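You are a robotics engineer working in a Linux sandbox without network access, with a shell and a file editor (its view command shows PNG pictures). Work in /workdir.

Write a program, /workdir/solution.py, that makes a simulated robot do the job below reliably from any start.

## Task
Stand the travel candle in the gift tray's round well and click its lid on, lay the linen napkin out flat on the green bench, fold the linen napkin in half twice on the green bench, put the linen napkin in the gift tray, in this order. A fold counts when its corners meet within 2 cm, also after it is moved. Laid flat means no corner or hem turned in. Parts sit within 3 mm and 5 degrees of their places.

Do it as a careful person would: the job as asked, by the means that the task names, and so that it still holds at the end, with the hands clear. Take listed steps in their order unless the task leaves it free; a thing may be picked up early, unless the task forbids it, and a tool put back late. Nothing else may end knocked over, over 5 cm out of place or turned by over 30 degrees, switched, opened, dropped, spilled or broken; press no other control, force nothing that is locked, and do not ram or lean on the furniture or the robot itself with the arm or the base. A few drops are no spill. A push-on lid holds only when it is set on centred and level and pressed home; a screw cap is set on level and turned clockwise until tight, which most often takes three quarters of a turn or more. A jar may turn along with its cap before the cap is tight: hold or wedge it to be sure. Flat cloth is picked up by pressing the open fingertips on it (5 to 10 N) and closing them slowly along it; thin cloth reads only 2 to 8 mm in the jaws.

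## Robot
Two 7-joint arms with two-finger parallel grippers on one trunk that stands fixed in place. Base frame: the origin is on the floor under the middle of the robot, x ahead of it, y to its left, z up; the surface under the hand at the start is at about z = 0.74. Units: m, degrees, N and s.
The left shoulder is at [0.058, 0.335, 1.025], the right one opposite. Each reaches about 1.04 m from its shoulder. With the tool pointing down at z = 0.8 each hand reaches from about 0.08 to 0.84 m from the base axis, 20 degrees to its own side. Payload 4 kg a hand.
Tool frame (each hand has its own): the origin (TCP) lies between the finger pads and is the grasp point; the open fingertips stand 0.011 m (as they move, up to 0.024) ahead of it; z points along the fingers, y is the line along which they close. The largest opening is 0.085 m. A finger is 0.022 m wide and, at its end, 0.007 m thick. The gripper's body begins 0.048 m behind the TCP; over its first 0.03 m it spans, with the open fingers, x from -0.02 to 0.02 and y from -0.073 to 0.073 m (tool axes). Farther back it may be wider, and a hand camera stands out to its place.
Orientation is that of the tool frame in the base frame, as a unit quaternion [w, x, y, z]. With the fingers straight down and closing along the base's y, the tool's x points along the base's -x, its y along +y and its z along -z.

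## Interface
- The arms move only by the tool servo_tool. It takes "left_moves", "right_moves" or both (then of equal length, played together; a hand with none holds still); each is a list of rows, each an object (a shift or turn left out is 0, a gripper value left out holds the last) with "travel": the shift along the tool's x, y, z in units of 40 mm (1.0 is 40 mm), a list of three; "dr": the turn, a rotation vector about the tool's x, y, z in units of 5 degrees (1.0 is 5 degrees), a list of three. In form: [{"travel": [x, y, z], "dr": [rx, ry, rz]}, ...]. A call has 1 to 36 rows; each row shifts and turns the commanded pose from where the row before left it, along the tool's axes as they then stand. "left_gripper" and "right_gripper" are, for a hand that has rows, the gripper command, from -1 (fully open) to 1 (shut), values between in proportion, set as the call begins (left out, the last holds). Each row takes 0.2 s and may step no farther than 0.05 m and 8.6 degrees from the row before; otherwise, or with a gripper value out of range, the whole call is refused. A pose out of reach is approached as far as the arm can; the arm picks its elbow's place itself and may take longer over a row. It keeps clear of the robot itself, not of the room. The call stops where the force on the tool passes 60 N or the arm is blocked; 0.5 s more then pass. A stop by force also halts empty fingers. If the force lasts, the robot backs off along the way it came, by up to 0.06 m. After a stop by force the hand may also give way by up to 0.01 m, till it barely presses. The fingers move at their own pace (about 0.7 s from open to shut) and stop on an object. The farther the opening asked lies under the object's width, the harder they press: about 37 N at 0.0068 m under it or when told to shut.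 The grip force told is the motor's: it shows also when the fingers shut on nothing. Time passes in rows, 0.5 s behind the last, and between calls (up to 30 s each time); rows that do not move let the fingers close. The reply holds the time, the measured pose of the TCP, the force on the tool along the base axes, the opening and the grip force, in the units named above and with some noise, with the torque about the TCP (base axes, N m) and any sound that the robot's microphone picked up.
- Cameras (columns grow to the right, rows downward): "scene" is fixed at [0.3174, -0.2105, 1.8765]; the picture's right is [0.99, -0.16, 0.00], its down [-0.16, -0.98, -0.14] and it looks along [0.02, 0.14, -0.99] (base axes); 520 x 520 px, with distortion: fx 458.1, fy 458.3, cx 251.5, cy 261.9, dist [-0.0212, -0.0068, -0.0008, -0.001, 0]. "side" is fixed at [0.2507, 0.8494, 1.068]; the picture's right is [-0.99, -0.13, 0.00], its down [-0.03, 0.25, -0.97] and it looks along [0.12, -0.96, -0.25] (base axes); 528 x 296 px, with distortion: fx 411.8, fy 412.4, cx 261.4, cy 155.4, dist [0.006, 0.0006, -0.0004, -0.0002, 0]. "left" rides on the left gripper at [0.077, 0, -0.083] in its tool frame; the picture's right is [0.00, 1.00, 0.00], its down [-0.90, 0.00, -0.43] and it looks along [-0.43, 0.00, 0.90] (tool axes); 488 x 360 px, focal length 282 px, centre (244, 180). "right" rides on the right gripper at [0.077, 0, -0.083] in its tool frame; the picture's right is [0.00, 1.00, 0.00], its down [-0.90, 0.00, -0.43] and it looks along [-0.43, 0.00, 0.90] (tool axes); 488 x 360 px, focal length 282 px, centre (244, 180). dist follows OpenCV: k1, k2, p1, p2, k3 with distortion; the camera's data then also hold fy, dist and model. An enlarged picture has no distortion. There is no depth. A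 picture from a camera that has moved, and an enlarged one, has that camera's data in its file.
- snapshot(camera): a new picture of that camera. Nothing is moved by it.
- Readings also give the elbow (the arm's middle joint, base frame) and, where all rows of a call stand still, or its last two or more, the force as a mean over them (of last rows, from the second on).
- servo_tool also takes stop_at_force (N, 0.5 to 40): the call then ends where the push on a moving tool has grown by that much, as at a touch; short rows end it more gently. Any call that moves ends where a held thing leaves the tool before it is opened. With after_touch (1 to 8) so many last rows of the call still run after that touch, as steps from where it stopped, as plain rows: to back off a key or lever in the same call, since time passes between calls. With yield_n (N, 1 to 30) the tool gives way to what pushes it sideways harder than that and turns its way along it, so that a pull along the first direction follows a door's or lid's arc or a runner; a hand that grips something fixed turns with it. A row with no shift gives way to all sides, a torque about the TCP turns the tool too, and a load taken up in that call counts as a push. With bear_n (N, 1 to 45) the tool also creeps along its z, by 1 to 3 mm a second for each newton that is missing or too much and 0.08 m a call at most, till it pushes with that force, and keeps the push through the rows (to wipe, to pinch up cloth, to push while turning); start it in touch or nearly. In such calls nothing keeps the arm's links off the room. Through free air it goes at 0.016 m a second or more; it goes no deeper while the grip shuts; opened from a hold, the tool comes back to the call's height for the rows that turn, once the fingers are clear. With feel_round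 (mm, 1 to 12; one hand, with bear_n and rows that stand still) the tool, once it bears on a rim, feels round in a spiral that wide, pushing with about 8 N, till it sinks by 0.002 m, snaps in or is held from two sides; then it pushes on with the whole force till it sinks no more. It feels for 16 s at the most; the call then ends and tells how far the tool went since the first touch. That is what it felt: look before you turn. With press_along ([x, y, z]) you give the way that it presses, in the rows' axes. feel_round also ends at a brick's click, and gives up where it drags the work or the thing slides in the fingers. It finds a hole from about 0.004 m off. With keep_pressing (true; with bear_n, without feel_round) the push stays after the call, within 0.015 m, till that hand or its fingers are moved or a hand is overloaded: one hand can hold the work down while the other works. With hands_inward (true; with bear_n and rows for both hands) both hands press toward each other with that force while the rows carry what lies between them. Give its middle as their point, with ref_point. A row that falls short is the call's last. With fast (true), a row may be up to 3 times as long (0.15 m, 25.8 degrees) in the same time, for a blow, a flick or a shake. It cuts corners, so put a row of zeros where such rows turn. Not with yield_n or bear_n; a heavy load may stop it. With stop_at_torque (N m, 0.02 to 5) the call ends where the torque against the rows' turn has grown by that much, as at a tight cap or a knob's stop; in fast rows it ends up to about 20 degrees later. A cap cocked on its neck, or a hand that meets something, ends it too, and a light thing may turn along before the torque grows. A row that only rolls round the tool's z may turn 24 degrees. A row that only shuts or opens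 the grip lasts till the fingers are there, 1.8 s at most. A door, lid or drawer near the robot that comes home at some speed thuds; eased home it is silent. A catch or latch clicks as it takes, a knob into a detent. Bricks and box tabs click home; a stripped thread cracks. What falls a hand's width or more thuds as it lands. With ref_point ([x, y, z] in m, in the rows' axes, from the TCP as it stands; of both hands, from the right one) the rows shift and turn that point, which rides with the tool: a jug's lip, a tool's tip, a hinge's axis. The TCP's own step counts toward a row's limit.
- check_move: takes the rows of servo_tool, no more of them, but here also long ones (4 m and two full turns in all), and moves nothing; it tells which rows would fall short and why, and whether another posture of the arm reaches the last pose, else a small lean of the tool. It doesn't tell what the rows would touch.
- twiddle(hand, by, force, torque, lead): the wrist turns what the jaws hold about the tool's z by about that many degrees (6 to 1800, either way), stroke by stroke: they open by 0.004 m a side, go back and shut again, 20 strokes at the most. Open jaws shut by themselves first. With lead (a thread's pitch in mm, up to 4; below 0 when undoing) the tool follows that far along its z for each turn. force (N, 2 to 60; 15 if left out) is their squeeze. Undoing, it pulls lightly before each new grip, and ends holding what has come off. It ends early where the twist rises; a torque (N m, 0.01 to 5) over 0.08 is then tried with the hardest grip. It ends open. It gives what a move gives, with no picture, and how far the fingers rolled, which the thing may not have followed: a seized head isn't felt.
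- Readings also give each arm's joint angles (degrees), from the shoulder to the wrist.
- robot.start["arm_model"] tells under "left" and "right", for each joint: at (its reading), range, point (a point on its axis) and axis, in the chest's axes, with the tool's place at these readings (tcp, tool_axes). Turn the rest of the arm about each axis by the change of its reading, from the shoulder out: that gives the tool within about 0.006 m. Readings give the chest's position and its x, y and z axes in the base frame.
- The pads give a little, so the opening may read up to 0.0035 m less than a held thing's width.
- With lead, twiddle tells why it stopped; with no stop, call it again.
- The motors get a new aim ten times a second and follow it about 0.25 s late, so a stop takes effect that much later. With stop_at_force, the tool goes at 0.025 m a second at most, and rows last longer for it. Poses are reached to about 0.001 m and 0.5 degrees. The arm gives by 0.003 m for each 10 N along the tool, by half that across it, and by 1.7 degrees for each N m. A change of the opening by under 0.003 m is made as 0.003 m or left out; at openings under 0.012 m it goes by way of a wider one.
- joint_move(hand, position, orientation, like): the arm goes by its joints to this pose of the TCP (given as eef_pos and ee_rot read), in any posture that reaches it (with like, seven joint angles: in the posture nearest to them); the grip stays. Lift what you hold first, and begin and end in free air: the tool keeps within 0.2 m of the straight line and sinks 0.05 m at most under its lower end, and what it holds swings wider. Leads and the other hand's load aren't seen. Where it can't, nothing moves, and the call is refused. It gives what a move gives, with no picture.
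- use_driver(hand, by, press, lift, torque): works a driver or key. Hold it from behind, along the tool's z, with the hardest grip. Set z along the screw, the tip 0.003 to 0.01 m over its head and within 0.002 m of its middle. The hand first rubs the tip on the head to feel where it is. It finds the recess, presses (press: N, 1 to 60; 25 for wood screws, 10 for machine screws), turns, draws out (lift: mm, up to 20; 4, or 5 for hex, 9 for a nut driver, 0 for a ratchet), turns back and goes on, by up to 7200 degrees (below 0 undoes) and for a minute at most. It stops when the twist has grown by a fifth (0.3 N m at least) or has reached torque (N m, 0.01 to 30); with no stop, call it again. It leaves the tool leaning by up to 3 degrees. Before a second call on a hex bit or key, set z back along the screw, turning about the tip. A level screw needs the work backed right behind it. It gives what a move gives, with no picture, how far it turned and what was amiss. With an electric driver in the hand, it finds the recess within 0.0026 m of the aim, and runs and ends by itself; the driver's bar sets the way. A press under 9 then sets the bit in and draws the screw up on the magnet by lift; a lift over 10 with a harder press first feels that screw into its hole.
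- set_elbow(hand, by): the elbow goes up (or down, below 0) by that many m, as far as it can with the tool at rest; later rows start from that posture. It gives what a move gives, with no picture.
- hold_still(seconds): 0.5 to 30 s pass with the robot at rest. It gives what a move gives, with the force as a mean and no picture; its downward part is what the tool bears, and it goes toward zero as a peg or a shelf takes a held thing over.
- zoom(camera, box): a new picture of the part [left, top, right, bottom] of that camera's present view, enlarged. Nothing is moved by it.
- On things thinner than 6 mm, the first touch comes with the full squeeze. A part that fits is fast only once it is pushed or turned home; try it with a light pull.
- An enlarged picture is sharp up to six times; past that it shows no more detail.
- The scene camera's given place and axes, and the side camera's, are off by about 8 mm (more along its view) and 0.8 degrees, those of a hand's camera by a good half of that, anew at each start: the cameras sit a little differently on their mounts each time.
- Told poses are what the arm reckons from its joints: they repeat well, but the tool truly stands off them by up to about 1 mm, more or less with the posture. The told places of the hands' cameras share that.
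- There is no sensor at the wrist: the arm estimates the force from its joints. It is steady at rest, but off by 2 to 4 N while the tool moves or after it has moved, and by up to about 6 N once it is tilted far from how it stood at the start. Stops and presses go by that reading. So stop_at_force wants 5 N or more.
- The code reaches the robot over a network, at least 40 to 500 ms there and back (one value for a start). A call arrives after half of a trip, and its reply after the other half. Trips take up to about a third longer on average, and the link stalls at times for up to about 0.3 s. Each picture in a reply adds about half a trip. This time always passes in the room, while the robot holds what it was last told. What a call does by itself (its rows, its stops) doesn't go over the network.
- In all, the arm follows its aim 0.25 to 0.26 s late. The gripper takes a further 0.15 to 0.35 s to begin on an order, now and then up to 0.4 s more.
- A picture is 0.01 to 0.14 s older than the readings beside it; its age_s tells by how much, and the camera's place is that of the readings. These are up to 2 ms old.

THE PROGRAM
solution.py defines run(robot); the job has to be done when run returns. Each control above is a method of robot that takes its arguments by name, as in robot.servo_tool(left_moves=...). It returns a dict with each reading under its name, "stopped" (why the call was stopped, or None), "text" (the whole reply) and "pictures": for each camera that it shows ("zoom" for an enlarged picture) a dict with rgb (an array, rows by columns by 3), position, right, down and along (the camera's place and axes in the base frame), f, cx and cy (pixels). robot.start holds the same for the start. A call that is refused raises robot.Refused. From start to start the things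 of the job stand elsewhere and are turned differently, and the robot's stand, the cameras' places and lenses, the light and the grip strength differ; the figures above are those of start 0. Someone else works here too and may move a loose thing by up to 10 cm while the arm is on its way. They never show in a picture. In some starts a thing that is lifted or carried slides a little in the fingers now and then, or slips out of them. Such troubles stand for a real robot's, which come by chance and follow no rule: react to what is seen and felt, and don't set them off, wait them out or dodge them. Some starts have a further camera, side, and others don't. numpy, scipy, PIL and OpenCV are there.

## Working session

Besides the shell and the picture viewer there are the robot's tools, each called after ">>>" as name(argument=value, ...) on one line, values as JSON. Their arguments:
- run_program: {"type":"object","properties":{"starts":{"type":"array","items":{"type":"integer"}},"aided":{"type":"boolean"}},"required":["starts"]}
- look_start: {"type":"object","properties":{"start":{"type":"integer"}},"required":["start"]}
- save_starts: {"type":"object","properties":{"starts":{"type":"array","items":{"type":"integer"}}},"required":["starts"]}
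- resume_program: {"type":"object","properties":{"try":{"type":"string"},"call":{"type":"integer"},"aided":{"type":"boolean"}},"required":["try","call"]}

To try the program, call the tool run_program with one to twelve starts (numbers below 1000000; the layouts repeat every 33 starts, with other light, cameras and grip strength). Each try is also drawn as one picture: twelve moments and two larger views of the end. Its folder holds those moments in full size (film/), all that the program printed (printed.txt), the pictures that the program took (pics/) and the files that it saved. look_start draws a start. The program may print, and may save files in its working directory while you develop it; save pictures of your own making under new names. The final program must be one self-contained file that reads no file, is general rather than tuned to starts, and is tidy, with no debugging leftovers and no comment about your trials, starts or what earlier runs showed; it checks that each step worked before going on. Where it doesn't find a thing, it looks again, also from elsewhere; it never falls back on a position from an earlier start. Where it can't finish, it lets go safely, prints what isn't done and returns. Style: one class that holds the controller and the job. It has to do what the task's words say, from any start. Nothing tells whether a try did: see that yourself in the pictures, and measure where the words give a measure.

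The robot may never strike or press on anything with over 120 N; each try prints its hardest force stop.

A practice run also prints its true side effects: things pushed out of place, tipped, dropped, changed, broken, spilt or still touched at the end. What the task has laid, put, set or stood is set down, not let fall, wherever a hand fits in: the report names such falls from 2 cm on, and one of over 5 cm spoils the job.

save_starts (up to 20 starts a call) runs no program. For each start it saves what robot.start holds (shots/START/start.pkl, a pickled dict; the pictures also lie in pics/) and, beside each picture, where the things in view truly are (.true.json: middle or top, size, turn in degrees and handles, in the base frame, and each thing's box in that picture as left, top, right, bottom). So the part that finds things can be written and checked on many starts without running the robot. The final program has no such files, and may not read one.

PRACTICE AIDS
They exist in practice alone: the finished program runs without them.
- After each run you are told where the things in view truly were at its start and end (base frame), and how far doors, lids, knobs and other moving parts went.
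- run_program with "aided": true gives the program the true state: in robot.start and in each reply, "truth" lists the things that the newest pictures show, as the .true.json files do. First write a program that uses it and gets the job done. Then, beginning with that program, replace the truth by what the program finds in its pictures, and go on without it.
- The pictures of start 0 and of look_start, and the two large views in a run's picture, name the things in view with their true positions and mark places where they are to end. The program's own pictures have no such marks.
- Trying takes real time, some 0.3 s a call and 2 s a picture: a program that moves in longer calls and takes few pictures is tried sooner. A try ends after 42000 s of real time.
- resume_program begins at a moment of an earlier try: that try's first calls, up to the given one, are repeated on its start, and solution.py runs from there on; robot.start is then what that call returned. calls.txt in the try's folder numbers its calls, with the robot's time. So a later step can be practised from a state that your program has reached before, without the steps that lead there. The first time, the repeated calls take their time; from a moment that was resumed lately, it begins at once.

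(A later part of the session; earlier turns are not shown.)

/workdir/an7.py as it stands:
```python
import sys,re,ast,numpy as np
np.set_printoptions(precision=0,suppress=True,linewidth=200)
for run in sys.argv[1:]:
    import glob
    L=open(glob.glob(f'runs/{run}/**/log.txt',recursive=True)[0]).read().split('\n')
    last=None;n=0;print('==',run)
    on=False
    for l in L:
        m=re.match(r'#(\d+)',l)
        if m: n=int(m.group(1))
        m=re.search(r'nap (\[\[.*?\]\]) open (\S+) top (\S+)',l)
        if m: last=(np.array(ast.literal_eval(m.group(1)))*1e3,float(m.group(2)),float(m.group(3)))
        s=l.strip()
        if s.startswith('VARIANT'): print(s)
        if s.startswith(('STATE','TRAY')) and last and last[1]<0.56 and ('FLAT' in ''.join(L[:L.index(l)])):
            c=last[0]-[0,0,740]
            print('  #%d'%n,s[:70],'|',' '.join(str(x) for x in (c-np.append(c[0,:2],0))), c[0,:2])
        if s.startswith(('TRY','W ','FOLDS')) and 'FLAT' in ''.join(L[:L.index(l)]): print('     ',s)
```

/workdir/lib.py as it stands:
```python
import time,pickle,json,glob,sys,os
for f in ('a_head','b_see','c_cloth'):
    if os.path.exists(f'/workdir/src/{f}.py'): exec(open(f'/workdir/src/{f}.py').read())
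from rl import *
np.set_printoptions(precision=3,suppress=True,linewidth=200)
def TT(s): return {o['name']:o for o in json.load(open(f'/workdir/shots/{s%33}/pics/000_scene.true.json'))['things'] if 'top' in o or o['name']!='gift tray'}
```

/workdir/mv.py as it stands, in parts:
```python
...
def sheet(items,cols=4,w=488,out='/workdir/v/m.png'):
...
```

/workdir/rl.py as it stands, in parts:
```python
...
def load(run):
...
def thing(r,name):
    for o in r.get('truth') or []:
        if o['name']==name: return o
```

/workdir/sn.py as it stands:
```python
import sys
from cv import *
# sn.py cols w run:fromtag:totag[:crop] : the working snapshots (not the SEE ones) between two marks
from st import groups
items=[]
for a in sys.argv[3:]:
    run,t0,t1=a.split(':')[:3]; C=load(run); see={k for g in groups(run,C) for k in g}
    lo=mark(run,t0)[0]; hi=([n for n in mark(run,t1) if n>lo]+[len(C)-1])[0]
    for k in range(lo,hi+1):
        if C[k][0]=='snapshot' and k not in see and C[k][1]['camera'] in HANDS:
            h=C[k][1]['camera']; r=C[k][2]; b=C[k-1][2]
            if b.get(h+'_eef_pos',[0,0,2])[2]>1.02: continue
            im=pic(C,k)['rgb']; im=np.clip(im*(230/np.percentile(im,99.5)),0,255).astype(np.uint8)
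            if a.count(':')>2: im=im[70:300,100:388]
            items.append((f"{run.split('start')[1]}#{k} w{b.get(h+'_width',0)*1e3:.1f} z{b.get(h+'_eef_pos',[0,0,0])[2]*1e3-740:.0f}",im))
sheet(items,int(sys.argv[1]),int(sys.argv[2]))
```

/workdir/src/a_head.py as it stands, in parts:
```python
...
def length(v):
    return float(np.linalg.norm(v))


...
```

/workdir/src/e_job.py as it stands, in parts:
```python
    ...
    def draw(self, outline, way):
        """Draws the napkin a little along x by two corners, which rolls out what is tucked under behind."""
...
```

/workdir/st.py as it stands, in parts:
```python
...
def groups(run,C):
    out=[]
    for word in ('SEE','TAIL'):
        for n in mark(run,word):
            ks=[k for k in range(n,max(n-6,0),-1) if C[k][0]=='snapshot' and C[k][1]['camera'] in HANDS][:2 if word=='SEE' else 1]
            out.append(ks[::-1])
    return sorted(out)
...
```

View /workdir/v/m.png

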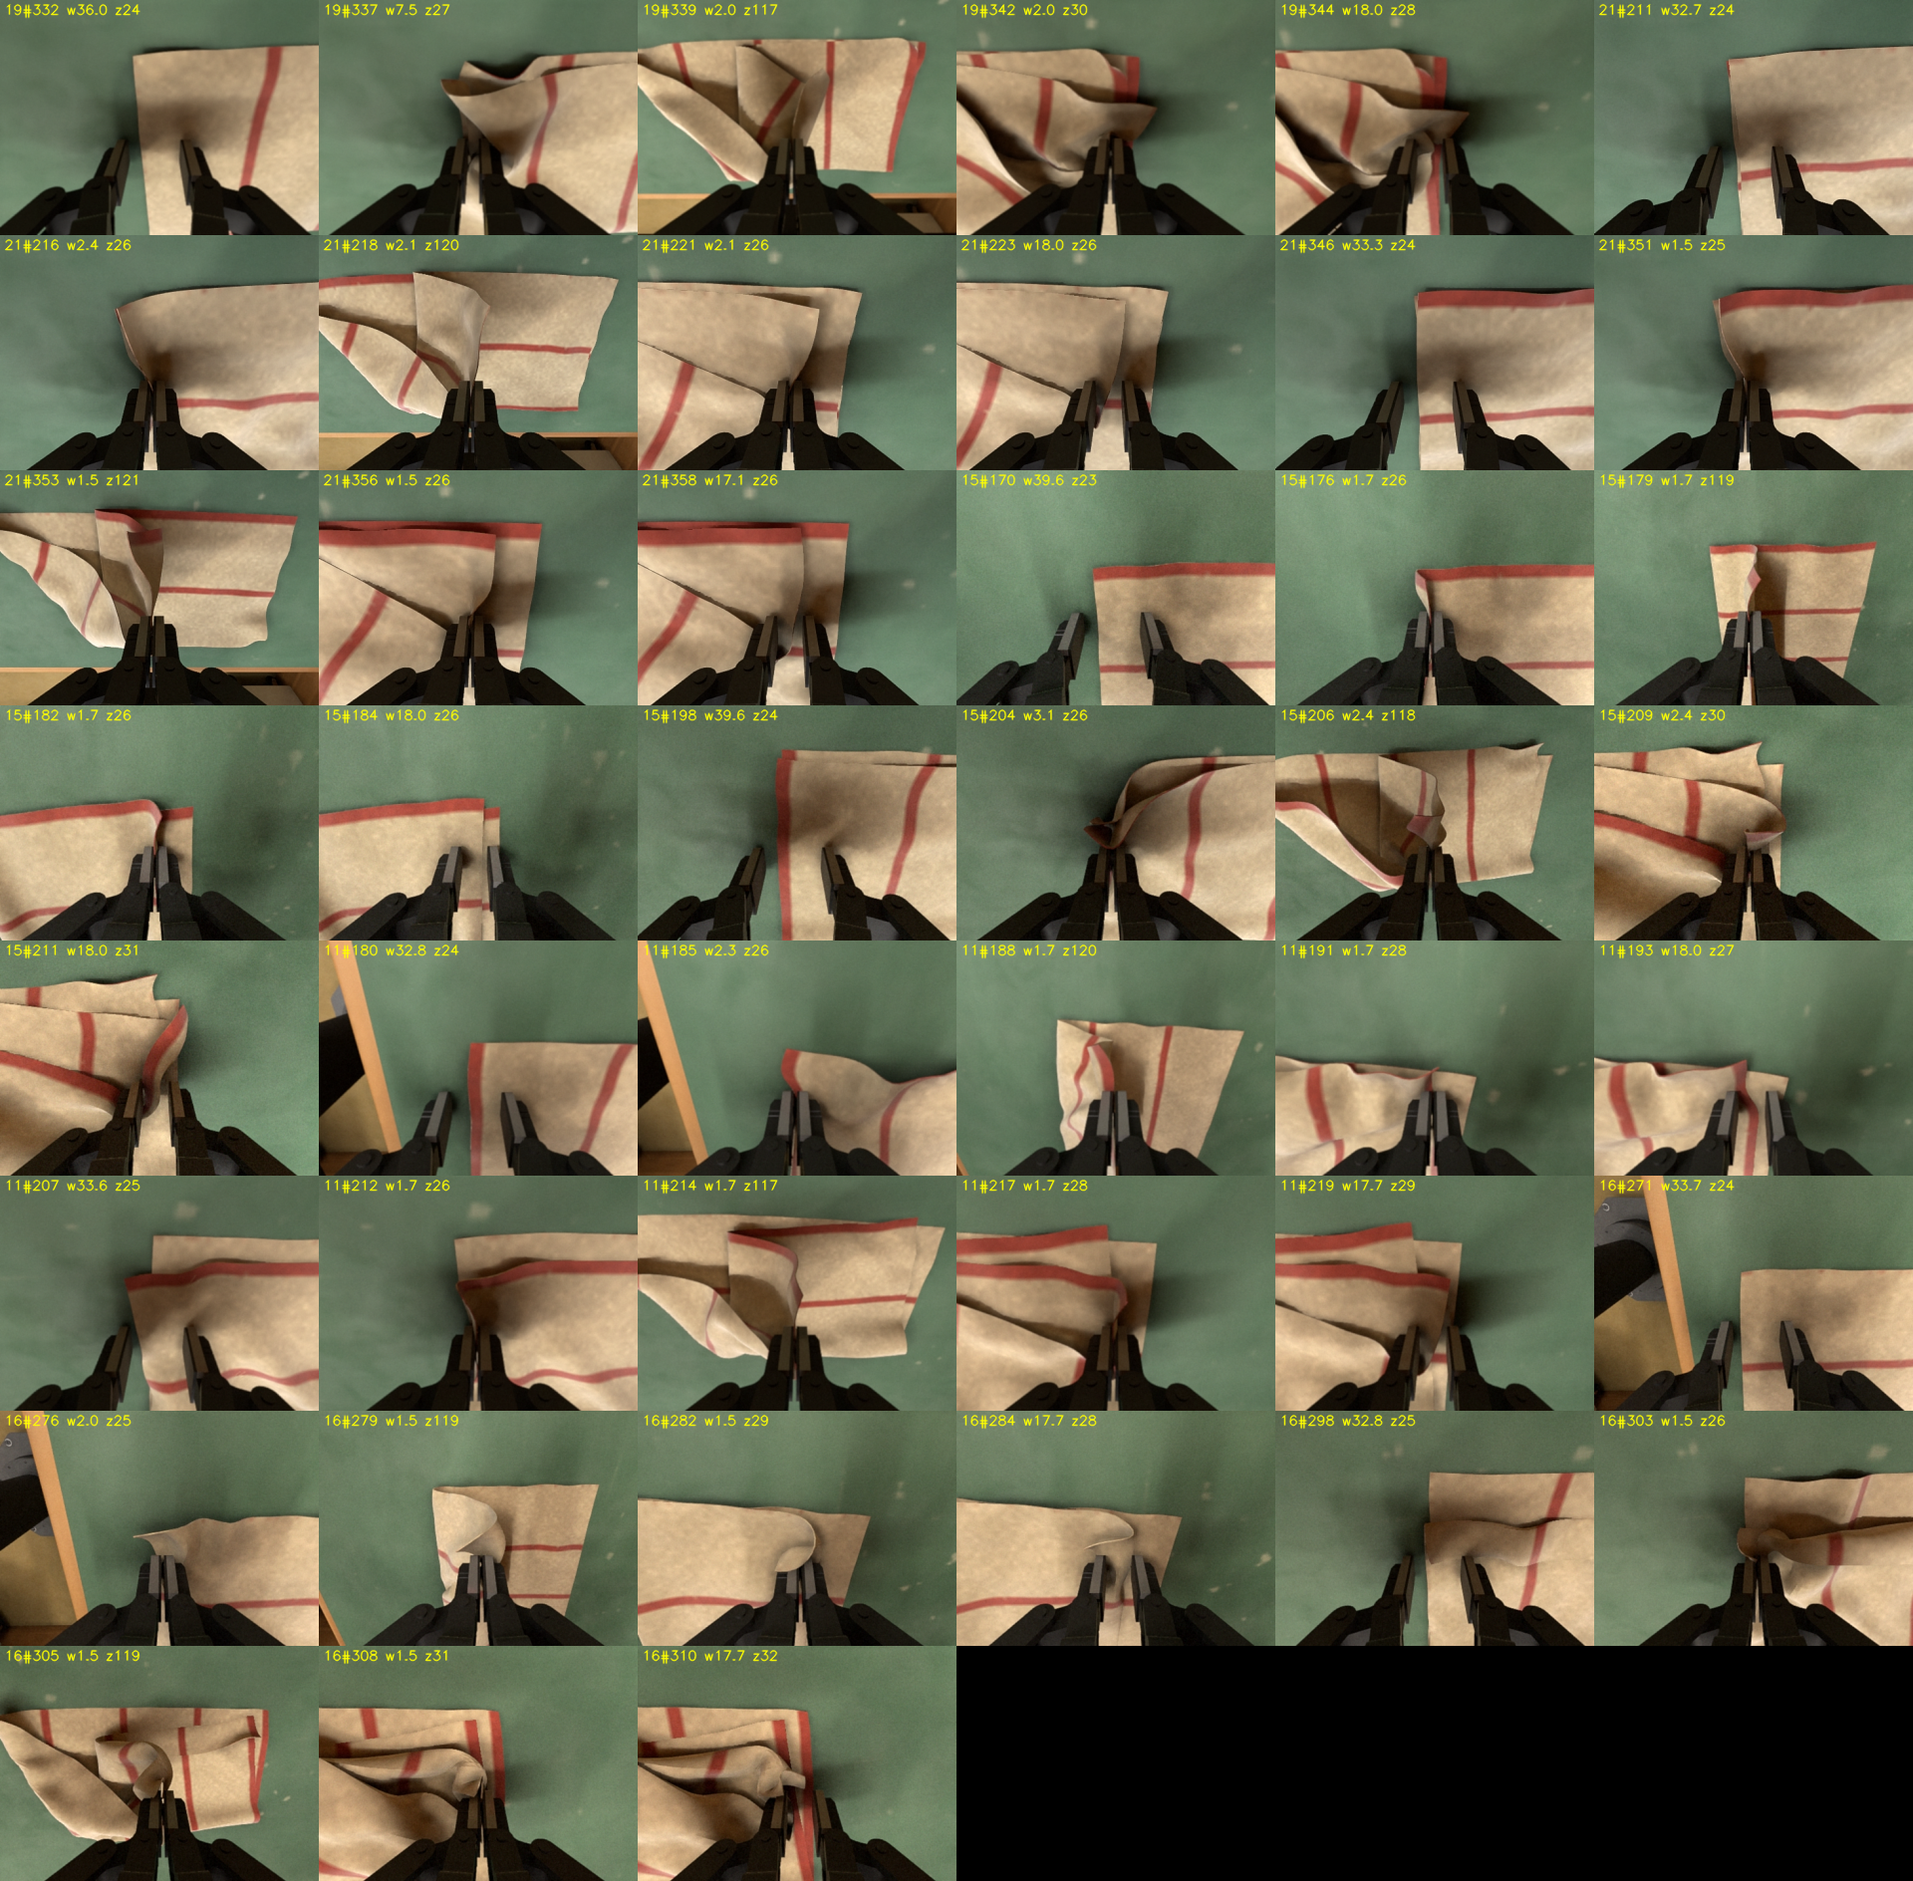

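```bash
cd /workdir; python an7.py $(ls runs | grep -E '^012') | awk '/^==/||/VARIANT/||/FOLDS/||/TRY/||/ W /||/TRAY/||/\[1[67][0-9], (1[6-9]|3[34])[0-9]\]/' | cut -c1-170; cat st.py; cat cv.py
```

```text
== 012_start0
VARIANT 0 0.03 0.004 10 0.045 tray [0.4482, -0.436] [-1.0, -0.0]
      W 0.0028 0.0024
      W 0.0032 0.002
      W scoop 0.0064
      W scoop 0.0024
== 012_start1
VARIANT 0 0.045 0.004 10 0.033 tray [0.6486, -0.3336] [-1.0, -0.0]
      W 0.0041 0.0027
      W 0.0036 0.0024
      W scoop 0.0041
      W scoop 0.0036
== 012_start10
VARIANT 0 0.045 0.002 10 0.033 tray [0.5488, -0.5343] [-1.0, -0.0]
      W 0.0027 0.0025
      W 0.0025 0.0027
      W 0.0025
      W 0.0025
      W 0.002
== 012_start13
VARIANT 1 0.03 0.0 10 0.04 tray [0.4496, -0.4357] [-1.0, -0.0]
      W 0.0021 0.0084
      W 0.0032
      W 0.0024 0.0028
      W 0.0024 0.0028
      W 0.0024 0.0021
      W 0.0035 0.0028
      W 0.0028 0.0032
== 012_start19
VARIANT 2 0.045 0.0 10 0.045 tray [0.5492, -0.4366] [-1.0, -0.0]
      W 0.002 0.0048
      W 0.0024
      W 0.0031
      W 0.0027 0.002
== 012_start24
VARIANT 0 0.045 0.005 10 0.04 tray [0.5497, -0.3376] [-1.0, -0.0]
== 012_start27
VARIANT 3 0.045 0.0 10 0.033 tray [0.4999, -0.3858] [-1.0, -0.0]
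== 012_start3
VARIANT 0 0.03 0.006 14 0.033 tray [0.5001, -0.3861] [-1.0, -0.0]
      W 0.002 0.0048
      W 0.0036 0.0036
      W scoop 0.0032
      W scoop 0.0048
== 012_start4
VARIANT 0 0.045 0.006 7 0.045 tray [0.3988, -0.4363] [-1.0, -0.0]
      W 0.0025 0.0025
      W 0.0036 0.0043
      W scoop 0.0119
      W scoop 0.0032
== 012_start5
VARIANT 0 0.03 0.002 10 0.045 tray [0.5474, -0.3351] [-1.0, -0.0]
      W 0.002 0.002
      W 0.0032 0.0043
      W scoop 0.0028
      W scoop 0.0028
== 012_start7
VARIANT 0 0.045 0.004 14 0.045 tray [0.5983, -0.2836] [-1.0, -0.0]
== 012_start9
VARIANT 0 0.03 0.004 7 0.033 tray [0.4979, -0.3849] [-1.0, -0.0]
      W 0.0024 0.0045
      W 0.0033 0.0057
      W scoop 0.006
      W scoop 0.0036
from cv import *
# st.py cols width runs... : all napkin looks of the runs
def groups(run,C):
    out=[]
    for word in ('SEE','TAIL'):
        for n in mark(run,word):
            ks=[k for k in range(n,max(n-6,0),-1) if C[k][0]=='snapshot' and C[k][1]['camera'] in HANDS][:2 if word=='SEE' else 1]
            out.append(ks[::-1])
    return sorted(out)
if __name__=='__main__':
    items=[]
    for a in sys.argv[3:]:
        run,_,sl=a.partition(':'); C=load(run); G=groups(run,C)
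        if sl: G=eval('G['+sl.replace('-',':',1).replace('m','-')+']')
        items+=[draw(run,C,g) for g in G]
    sheet(items,int(sys.argv[1]),int(sys.argv[2]))
from lib import *
from mv import sheet,pic,mark
import ast
def mounts(run):
    t=open(f'/workdir/runs/{run}/log.txt').read()
    a=t.index('mount '); b=t.index('front',a)
    return eval(t[a+6:b],{'array':np.array})
def views_of(run,C,ks):
    M=mounts(run); mats={}
    for n,kw,r in C:
        if n=='snapshot' and kw['camera'] in HANDS and kw['camera'] not in mats: mats[kw['camera']]=make_view(r['pictures'][kw['camera']],kw['camera'])['mat']
    out=[]
    for k in ks:
        h=C[k][1]['camera']; p=pic(C,k); v=remount(make_view(p,h,mats[h]),M[h]); v['rgb']=p['rgb']; out.append(v)
    return out
def topview(views,mid,span=0.22,cell=0.001,z=0.742):
    pts=grid_around(mid,span,cell,z); acc=0;w=0
    for v in views:
        d=pts-v['at']; wt=sample(v,v['clear'],pts)*(-d[...,2]/np.linalg.norm(d,axis=-1))**120+1e-30*sample(v,np.ones(v['clear'].shape),pts)
        acc=acc+sample(v,v['rgb'],pts)*wt[...,None]; w=w+wt
    im=(acc/(w[...,None]+1e-40))[::-1,::-1]; im=np.clip(im*200/np.percentile(im,99),0,255).astype(np.uint8).copy()
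    return im,lambda p:(int(round((mid[1]+span-p[1])/cell)),int(round((mid[0]+span-p[0])/cell)))
def feet(im,px,at,R,op,h,ok=True):
    tip=at+R[:,2]*tip_ahead(op)
    for sg in (-1,1):
        c=tip+sg*R[:,1]*(op/2+0.0035)
        cv2.polylines(im,[np.array([px(c+a*0.011*R[:,0]+d*0.0035*R[:,1]) for a,d in ((1,1),(1,-1),(-1,-1),(-1,1))])],True,(255,0,0) if not ok else (255,255,0) if h=='left' else (0,255,0),2)
def napkin_of(run,C,ks,views,mid):
    pts=grid_around(mid,0.4,0.0015,0.742); free=np.ones(pts.shape[:2],bool)
    t=open(f'/workdir/runs/{run}/log.txt').read(); ls=[l for l in t.split('\n') if ' well ' in l and ' at ' in l]
    if ls:
        w=np.array(eval(ls[-1].split('well')[1])); free=(np.abs(pts[...,:2]-w-[0.111,0])-TRAY_SIZE/2).max(-1)>0.012
    return find_napkin(views,pts,free)
def draw(run,C,ks,span=0.22,cell=0.001,marks=True):
    views=views_of(run,C,ks); T=None
    for k in ks:
        T=thing(C[k][2],'linen napkin') or T
    mid=np.array(T['centre'][:2]) if T else np.mean([on_plane(v,v['centre'],0.74)[:2] for v in views],0)
    f=napkin_of(run,C,ks,views,mid)
    if f: mid=(f['outline'].min(0)+f['outline'].max(0))/2
    im,px=topview(views,mid,span,cell); tag=''
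    if f and marks:
        o,whole=f['outline'],f['whole']
        for p in o[::4]: cv2.circle(im,px(p),0,(0,255,255) if whole else (255,0,255),-1)
        for v in vertices(o): cv2.putText(im,f"{v['angle']:.0f}/{v['square']:.1f}"[:].replace('/0.','/.'),px(v['at']-0.015*v['inward']+[0,.02]),0,.35,(255,255,255),1)
        b=frame(o); tag=f' {length(b[1]-b[0]):.3f}x{length(b[2]-b[1]):.3f} h{hollow(o)*1000:.0f}'
        if callable(marks): tag+=marks(f,im,px)
        else:
            for k in range(ks[-1]+1,len(C)):
                n,kw,r=C[k]
                if n=='snapshot': break
                if 'bear_n' in kw and any(kw.get(h+'_gripper')==1 for h in HANDS):
                    for h in HANDS:
                        if kw.get(h+'_gripper')==1:
                            b=C[k-1][2]; q=b[h+'_ee_rot']; R=Rotation.from_quat(q[1:]+q[:1]).as_matrix(); op=b[h+'_width']
                            feet(im,px,np.array(b[h+'_eef_pos']),R,op,h,r[h+'_width']>0.0005); tag+=f" {r[h+'_width']*1e3:.1f}"
                    break
    if T:
        for i,c in enumerate(T['own_corners']): cv2.circle(im,px(c),3,(0,0,255),1); cv2.putText(im,str(i),(px(c)[0]+4,px(c)[1]+4),0,.4,(0,0,255),1)
    return (f'{run.split("start")[1]}#{ks[0]}'+tag,im)
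if __name__=='__main__':
    items=[]
    for a in sys.argv[3:]:
        run,ks=a.split(':'); C=load(run)
        for g in ks.split('/'): items.append(draw(run,C,list(map(int,g.split(',')))))
    sheet(items,int(sys.argv[1]),int(sys.argv[2]))
```

```bash
cd /workdir; cat > an8.py <<'E'
import sys
from st import *
np.set_printoptions(precision=0,suppress=True,linewidth=200)
items=[]
for run in sys.argv[1:]:
    C=load(run); G=groups(run,C); prev=None
    for g in G:
        T=None
        for k in g: T=thing(C[k][2],'linen napkin') or T
        if not T: continue
        c=np.array(T['own_corners'])*1e3
        d=[length(c[i]-c[j]) for i,j in itertools.combinations(range(4),2)]
        if prev is not None and sorted(d)[2]<45 and T['lies_open']<0.3 and prev[1]>0.45 and prev[1]<0.56:
            items+= [draw(run,C,prev[0],0.19,0.0006),draw(run,C,g,0.12,0.00038)]
            print(run,g,prev[2][:,:2].tolist(),'->',(c-[*c[0,:2],740]).round().tolist(),max(d).__round__())
        prev=(g,T['lies_open'],c.round())
sheet(items,4,480)
E
python an8.py 012_start{0,1,3,4,5,9} 013_start{3,27,7}
```

```text
012_start0 [276, 277] [[668.0, 126.0], [664.0, 130.0], [363.0, -14.0], [363.0, -15.0]] -> [[0.0, 0.0, 2.0], [3.0, -2.0, 3.0], [-15.0, 29.0, 1.0], [-7.0, 28.0, 1.0]] 36
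012_start1 [324, 325] [[805.0, 120.0], [505.0, -10.0], [497.0, -8.0], [794.0, 138.0]] -> [[0.0, 0.0, 2.0], [-2.0, 4.0, 2.0], [-7.0, 11.0, 1.0], [2.0, 13.0, 6.0]] 14
012_start3 [330, 331] [[664.0, 128.0], [657.0, 125.0], [359.0, -11.0], [382.0, -22.0]] -> [[0.0, 0.0, 8.0], [-3.0, -1.0, 8.0], [-10.0, -3.0, 1.0], [-7.0, -15.0, 12.0]] 17
012_start4 [307, 308] [[664.0, 126.0], [359.0, -17.0], [363.0, -13.0], [658.0, 124.0]] -> [[0.0, 0.0, 4.0], [-4.0, 0.0, 1.0], [-17.0, 4.0, 2.0], [-3.0, -3.0, 7.0]] 18
012_start5 [299, 300] [[698.0, 131.0], [702.0, 125.0], [398.0, -17.0], [397.0, -12.0]] -> [[0.0, 0.0, 1.0], [-1.0, -7.0, 1.0], [-7.0, -28.0, 1.0], [-32.0, -39.0, 0.0]] 50
012_start9 [306, 307] [[663.0, 132.0], [656.0, 108.0], [362.0, -14.0], [363.0, -12.0]] -> [[0.0, 0.0, 9.0], [-3.0, -10.0, 2.0], [-3.0, -2.0, 1.0], [-26.0, 4.0, 3.0]] 27
013_start3 [207, 208] [[339.0, -11.0], [363.0, -19.0], [648.0, 125.0], [643.0, 130.0]] -> [[0.0, 0.0, 1.0], [-6.0, -15.0, 11.0], [11.0, -5.0, 11.0], [12.0, -6.0, 18.0]] 22
013_start3 [358, 359] [[338.0, -14.0], [341.0, -8.0], [642.0, 132.0], [639.0, 128.0]] -> [[0.0, 0.0, 1.0], [-15.0, 5.0, 1.0], [-2.0, 15.0, 2.0], [1.0, 10.0, 2.0]] 17
013_start27 [236, 237] [[334.0, -11.0], [340.0, -16.0], [639.0, 127.0], [640.0, 129.0]] -> [[0.0, 0.0, 1.0], [5.0, -7.0, 1.0], [9.0, -19.0, 3.0], [9.0, -20.0, 6.0]] 22
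013_start7 [230, 231] [[719.0, 141.0], [421.0, -1.0], [416.0, -10.0], [704.0, 140.0]] -> [[0.0, 0.0, 1.0], [-3.0, -7.0, 1.0], [-4.0, -7.0, 3.0], [61.0, -25.0, 1.0]] 67
```

View /workdir/v/m.png

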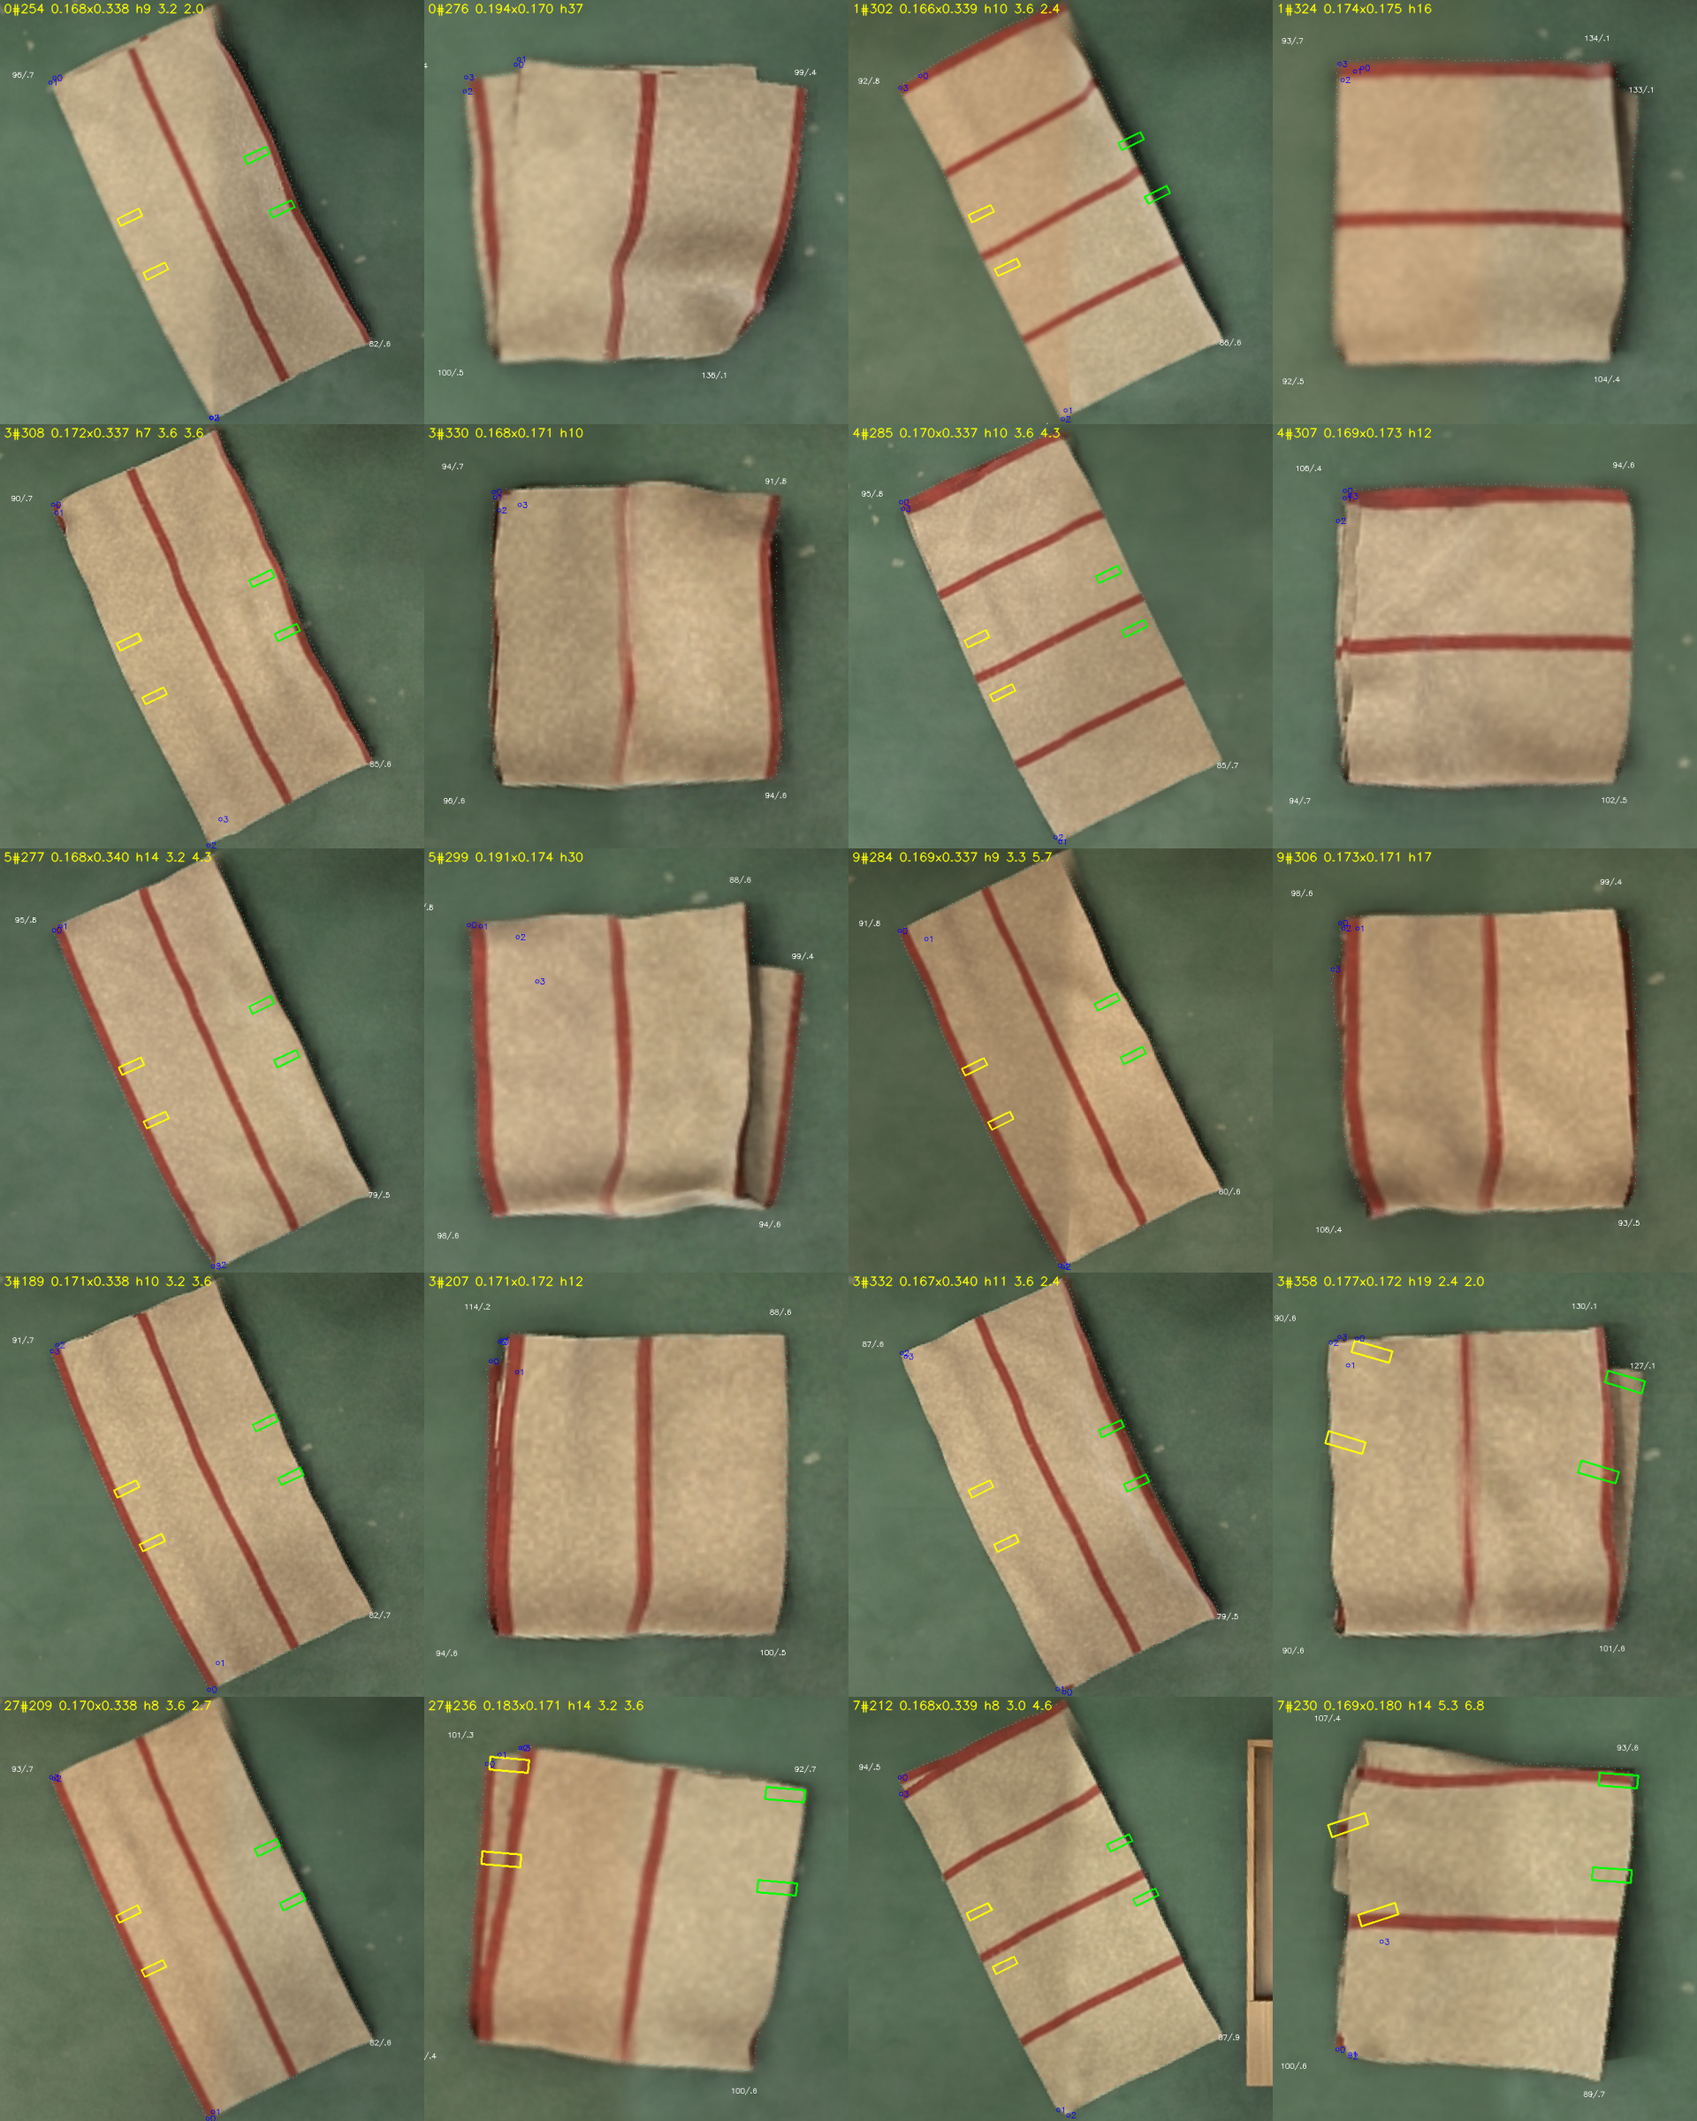

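```bash
cd /workdir; for r in 012_start{1,3,4,9,5} 013_start3; do echo == $r; grep -nE "W scoop|nap \[\[|TRAY|FOLD" runs/$r/log.txt | awk '/W scoop/{f=1} f' | head -14 | sed -E 's/.*(#[0-9]+) snapshot.*nap (.*)/\1 \2/' | cut -c1-200; done; python sn.py 6 320 013_start3:FOLDS:XXX; sed -n '/def scoop/,/def pack_n/p' old/e_job_012.py
```

```text
== 012_start1
404:    W scoop 0.0041
#348 [[0.568, 0.055, 0.753], [0.551, 0.063, 0.749], [0.535, 0.072, 0.75], [0.586, 0.059, 0.749]] open 0.09 top 0.924
#353 [[0.7, 0.065, 0.755], [0.71, 0.071, 0.748], [0.697, 0.09, 0.741], [0.717, 0.066, 0.756]] open 0.25 top 0.768
#357 [[0.699, 0.065, 0.754], [0.709, 0.071, 0.748], [0.696, 0.09, 0.741], [0.716, 0.066, 0.755]] open 0.25 top 0.766
#362 [[0.699, 0.065, 0.754], [0.709, 0.071, 0.748], [0.696, 0.09, 0.741], [0.716, 0.067, 0.755]] open 0.26 top 0.766
#363 [[0.699, 0.065, 0.754], [0.709, 0.071, 0.748], [0.696, 0.09, 0.741], [0.716, 0.067, 0.755]] open 0.26 top 0.766
#370 [[0.7, 0.065, 0.754], [0.709, 0.071, 0.748], [0.696, 0.09, 0.741], [0.717, 0.066, 0.755]] open 0.26 top 0.766
#373 [[0.699, 0.066, 0.754], [0.709, 0.071, 0.748], [0.696, 0.09, 0.741], [0.716, 0.066, 0.755]] open 0.25 top 0.766
#376 [[0.709, 0.065, 0.754], [0.715, 0.072, 0.747], [0.702, 0.091, 0.741], [0.725, 0.066, 0.754]] open 0.25 top 0.771
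#378 [[0.709, 0.065, 0.754], [0.715, 0.072, 0.747], [0.702, 0.091, 0.741], [0.725, 0.066, 0.754]] open 0.25 top 0.771
439:    W scoop 0.0036
#380 [[0.595, 0.059, 0.762], [0.585, 0.07, 0.757], [0.577, 0.075, 0.76], [0.607, 0.062, 0.756]] open 0.08 top 0.927
#385 [[0.61, -0.244, 0.749], [0.605, -0.244, 0.749], [0.596, -0.246, 0.746], [0.606, -0.237, 0.755]] open 0.25 top 0.776
#389 [[0.61, -0.243, 0.749], [0.605, -0.244, 0.749], [0.596, -0.246, 0.746], [0.606, -0.237, 0.755]] open 0.26 top 0.772
== 012_start3
421:    W scoop 0.0032
#354 [[0.457, 0.079, 0.758], [0.462, 0.067, 0.765], [0.45, 0.077, 0.756], [0.462, 0.062, 0.761]] open 0.07 top 0.922
#359 [[0.603, 0.078, 0.745], [0.6, 0.061, 0.744], [0.595, 0.08, 0.741], [0.603, 0.075, 0.743]] open 0.25 top 0.762
#363 [[0.602, 0.078, 0.745], [0.599, 0.061, 0.744], [0.595, 0.08, 0.741], [0.603, 0.074, 0.743]] open 0.26 top 0.761
#368 [[0.602, 0.078, 0.745], [0.599, 0.061, 0.744], [0.595, 0.08, 0.741], [0.603, 0.074, 0.743]] open 0.26 top 0.761
#369 [[0.602, 0.078, 0.745], [0.599, 0.061, 0.744], [0.595, 0.08, 0.741], [0.603, 0.074, 0.743]] open 0.26 top 0.761
#376 [[0.602, 0.078, 0.745], [0.599, 0.061, 0.744], [0.595, 0.08, 0.741], [0.603, 0.074, 0.743]] open 0.26 top 0.761
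#379 [[0.601, 0.078, 0.745], [0.598, 0.061, 0.744], [0.594, 0.08, 0.741], [0.602, 0.074, 0.743]] open 0.25 top 0.762
#382 [[0.607, 0.077, 0.745], [0.604, 0.061, 0.744], [0.6, 0.08, 0.741], [0.608, 0.073, 0.743]] open 0.24 top 0.763
#384 [[0.607, 0.077, 0.745], [0.604, 0.061, 0.744], [0.6, 0.08, 0.741], [0.608, 0.073, 0.743]] open 0.24 top 0.763
456:    W scoop 0.0048
#386 [[0.478, 0.048, 0.746], [0.501, 0.01, 0.758], [0.454, 0.05, 0.75], [0.473, 0.052, 0.749]] open 0.09 top 0.926
#391 [[0.455, -0.29, 0.753], [0.487, -0.289, 0.748], [0.45, -0.298, 0.746], [0.45, -0.295, 0.753]] open 0.24 top 0.775
#395 [[0.457, -0.291, 0.753], [0.488, -0.291, 0.748], [0.451, -0.3, 0.746], [0.452, -0.297, 0.754]] open 0.25 top 0.774
== 012_start4
391:    W scoop 0.0119
#334 [[0.521, 0.055, 0.744], [0.516, 0.056, 0.741], [0.421, 0.055, 0.743], [0.479, 0.056, 0.754]] open 0.13 top 0.911
#339 [[0.654, 0.033, 0.743], [0.649, 0.031, 0.741], [0.595, 0.079, 0.746], [0.598, 0.067, 0.763]] open 0.25 top 0.788
#343 [[0.654, 0.032, 0.743], [0.649, 0.031, 0.741], [0.595, 0.08, 0.746], [0.598, 0.067, 0.763]] open 0.26 top 0.788
#348 [[0.654, 0.032, 0.743], [0.649, 0.031, 0.741], [0.595, 0.08, 0.746], [0.598, 0.067, 0.762]] open 0.26 top 0.788
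#349 [[0.654, 0.032, 0.743], [0.649, 0.031, 0.741], [0.595, 0.08, 0.746], [0.598, 0.067, 0.762]] open 0.26 top 0.788
#356 [[0.655, 0.032, 0.744], [0.65, 0.031, 0.741], [0.594, 0.081, 0.744], [0.594, 0.068, 0.768]] open 0.26 top 0.786
#359 [[0.66, 0.03, 0.744], [0.654, 0.029, 0.741], [0.595, 0.083, 0.744], [0.597, 0.068, 0.763]] open 0.26 top 0.784
#362 [[0.66, 0.03, 0.744], [0.655, 0.029, 0.741], [0.595, 0.083, 0.743], [0.597, 0.068, 0.763]] open 0.25 top 0.783
#365 [[0.66, 0.029, 0.745], [0.655, 0.029, 0.741], [0.596, 0.083, 0.743], [0.598, 0.068, 0.765]] open 0.24 top 0.789
#367 [[0.66, 0.029, 0.745], [0.655, 0.029, 0.741], [0.596, 0.083, 0.743], [0.598, 0.068, 0.765]] open 0.24 top 0.789
429:    W scoop 0.0032
#369 [[0.564, -0.015, 0.745], [0.561, -0.019, 0.741], [0.505, 0.037, 0.756], [0.552, 0.044, 0.785]] open 0.12 top 0.923
#374 [[0.499, -0.27, 0.742], [0.494, -0.263, 0.741], [0.349, -0.348, 0.746], [0.363, -0.363, 0.755]] open 0.3 top 0.785
== 012_start9
388:    W scoop 0.006
#330 [[0.432, 0.082, 0.768], [0.422, 0.05, 0.762], [0.411, 0.048, 0.748], [0.407, 0.045, 0.755]] open 0.07 top 0.921
#335 [[0.585, 0.091, 0.744], [0.589, 0.085, 0.742], [0.588, 0.085, 0.741], [0.556, 0.068, 0.741]] open 0.24 top 0.763
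#339 [[0.585, 0.091, 0.744], [0.589, 0.085, 0.742], [0.588, 0.085, 0.741], [0.556, 0.068, 0.741]] open 0.25 top 0.758
#344 [[0.585, 0.091, 0.744], [0.589, 0.085, 0.742], [0.588, 0.085, 0.741], [0.556, 0.068, 0.741]] open 0.25 top 0.758
#345 [[0.585, 0.091, 0.744], [0.589, 0.085, 0.742], [0.588, 0.085, 0.741], [0.556, 0.068, 0.741]] open 0.25 top 0.758
#352 [[0.585, 0.091, 0.744], [0.589, 0.085, 0.742], [0.588, 0.085, 0.741], [0.556, 0.068, 0.741]] open 0.25 top 0.758
#355 [[0.586, 0.092, 0.745], [0.588, 0.086, 0.742], [0.588, 0.086, 0.741], [0.556, 0.069, 0.741]] open 0.25 top 0.758
#358 [[0.582, 0.095, 0.749], [0.592, 0.088, 0.742], [0.592, 0.088, 0.741], [0.56, 0.071, 0.741]] open 0.23 top 0.765
#360 [[0.582, 0.095, 0.749], [0.592, 0.088, 0.742], [0.592, 0.088, 0.741], [0.56, 0.071, 0.741]] open 0.23 top 0.765
423:    W scoop 0.0036
#362 [[0.479, 0.073, 0.776], [0.456, 0.063, 0.76], [0.437, 0.067, 0.758], [0.426, 0.051, 0.77]] open 0.08 top 0.927
#367 [[0.435, -0.316, 0.746], [0.455, -0.29, 0.747], [0.453, -0.289, 0.746], [0.457, -0.291, 0.746]] open 0.24 top 0.775
#371 [[0.433, -0.317, 0.746], [0.455, -0.289, 0.747], [0.453, -0.289, 0.746], [0.457, -0.291, 0.746]] open 0.26 top 0.769
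== 012_start5
384:    W scoop 0.0028
#326 [[0.587, 0.087, 0.741], [0.586, 0.08, 0.741], [0.581, 0.058, 0.741], [0.558, 0.045, 0.74]] open 0.24 top 0.774
#330 [[0.585, 0.088, 0.741], [0.587, 0.079, 0.741], [0.584, 0.058, 0.741], [0.561, 0.045, 0.74]] open 0.27 top 0.774
#335 [[0.585, 0.088, 0.741], [0.587, 0.079, 0.741], [0.584, 0.058, 0.741], [0.561, 0.045, 0.74]] open 0.27 top 0.774
#336 [[0.585, 0.088, 0.741], [0.587, 0.079, 0.741], [0.584, 0.058, 0.741], [0.561, 0.045, 0.74]] open 0.27 top 0.774
#343 [[0.585, 0.088, 0.741], [0.587, 0.079, 0.741], [0.584, 0.058, 0.741], [0.561, 0.045, 0.74]] open 0.27 top 0.774
#346 [[0.585, 0.089, 0.741], [0.587, 0.079, 0.741], [0.584, 0.058, 0.741], [0.561, 0.045, 0.74]] open 0.27 top 0.775
#349 [[0.584, 0.089, 0.741], [0.588, 0.079, 0.741], [0.585, 0.058, 0.741], [0.562, 0.045, 0.74]] open 0.26 top 0.774
#352 [[0.585, 0.09, 0.742], [0.589, 0.08, 0.741], [0.586, 0.06, 0.741], [0.564, 0.046, 0.741]] open 0.24 top 0.774
#355 [[0.566, 0.103, 0.741], [0.596, 0.086, 0.741], [0.593, 0.065, 0.741], [0.571, 0.051, 0.74]] open 0.23 top 0.776
418:    W scoop 0.0028
#357 [[0.566, 0.103, 0.741], [0.596, 0.086, 0.741], [0.593, 0.065, 0.741], [0.571, 0.051, 0.74]] open 0.23 top 0.776
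#361 [[0.567, 0.103, 0.741], [0.597, 0.085, 0.741], [0.595, 0.064, 0.741], [0.571, 0.049, 0.74]] open 0.27 top 0.775
#366 [[0.567, 0.103, 0.741], [0.597, 0.085, 0.741], [0.595, 0.064, 0.741], [0.571, 0.049, 0.74]] open 0.27 top 0.775
== 013_start3
271:    W scoop 0.0048
#230 [[0.448, -0.156, 0.741], [0.465, -0.161, 0.751], [0.454, -0.145, 0.75], [0.454, -0.143, 0.757]] open 0.22 top 0.806
#232 [[0.449, -0.198, 0.741], [0.466, -0.205, 0.75], [0.455, -0.188, 0.748], [0.455, -0.186, 0.755]] open 0.23 top 0.812
#234 [[0.449, -0.301, 0.746], [0.469, -0.313, 0.749], [0.452, -0.295, 0.746], [0.453, -0.292, 0.752]] open 0.25 top 0.771
#238 [[0.449, -0.301, 0.746], [0.469, -0.313, 0.749], [0.452, -0.295, 0.746], [0.453, -0.292, 0.752]] open 0.26 top 0.766
#242 [[0.449, -0.301, 0.746], [0.469, -0.313, 0.749], [0.452, -0.295, 0.746], [0.453, -0.292, 0.752]] open 0.26 top 0.762
286:    TRAY [171, 178] h7 a0.029 0.26 top22 [24, 7, 12, 25, 27, 7] True [0.0987, 0.0873]
#243 [[0.449, -0.301, 0.746], [0.469, -0.313, 0.749], [0.452, -0.295, 0.746], [0.453, -0.292, 0.752]] open 0.26 top 0.762
288:#244 zoom {'camera': 'right', 'box': [146, 40, 318, 199]} real 1 nap [[0.449, -0.301, 0.746], [0.469, -0.313, 0.749], [0.452, -0.295, 0.746], [0.453, -0.292, 0.752]] open 0.26 top 0.762
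289:#245 zoom {'camera': 'right', 'box': [135, 18, 224, 108]} real 1 nap [[0.449, -0.301, 0.746], [0.469, -0.313, 0.749], [0.452, -0.295, 0.746], [0.453, -0.292, 0.752]] open 0.26 top 0.762
#262 [[0.478, 0.027, 0.754], [0.501, 0.01, 0.74], [0.701, 0.094, 0.741], [0.703, 0.086, 0.748]] open 0.32 top 0.771
#263 [[0.478, 0.027, 0.754], [0.501, 0.01, 0.74], [0.701, 0.094, 0.741], [0.703, 0.086, 0.748]] open 0.32 top 0.771
311:    FOLDS 0
#281 [[0.708, -0.155, 0.743], [0.516, -0.194, 0.741], [0.473, 0.131, 0.741], [0.739, 0.148, 0.754]] open 0.8 top 0.763
    def scoop(self, edge, out, yaw, bite):
        """One finger holds the folded napkin down while the other pushes its edge up against it."""
        opening = bite + 0.009
        p = pinching('right', edge + (opening / 2 - bite) * out, yaw, opening, -3.5 * out)
        self.go({'right': shifted(p, z=0.04)}, opening)
        self.move({'right': shifted(p, z=0.012)}, 0.02)
        self.move({'right': shifted(p, z=0.002)}, 0.005)
        self.hold(['right'], 7, bear_n=8)
        self.look('right')
        start = self.at('right')
        for k, width in enumerate([*np.arange(opening - 0.008, 0.014, -0.007), 0]):
            xy = start[:2] - (opening - max(width, 0.008)) / 2 * out
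            self.move({'right': shifted(self.at('right'), xy - self.at('right')[:2])}, rows=2, bear_n=8, width=width)
            if k % 2:
                self.look('right')
        self.hold(['right'])
        self.look('right')
        note('W scoop', self.width('right'))
        return self.width('right') > 0.003

    def unscoop(self, out, opening):
        self.hold(['right'], 5, bear_n=5)
        self.look('right')
        for width in np.linspace(self.width('right'), opening, 4)[1:]:
            self.move({'right': shifted(self.at('right'), (width - self.width('right')) / 2 * out)}, rows=2, bear_n=5, width=width)
        self.look('right')
        self.move({'right': lifted('right', self.at('right'))})
```

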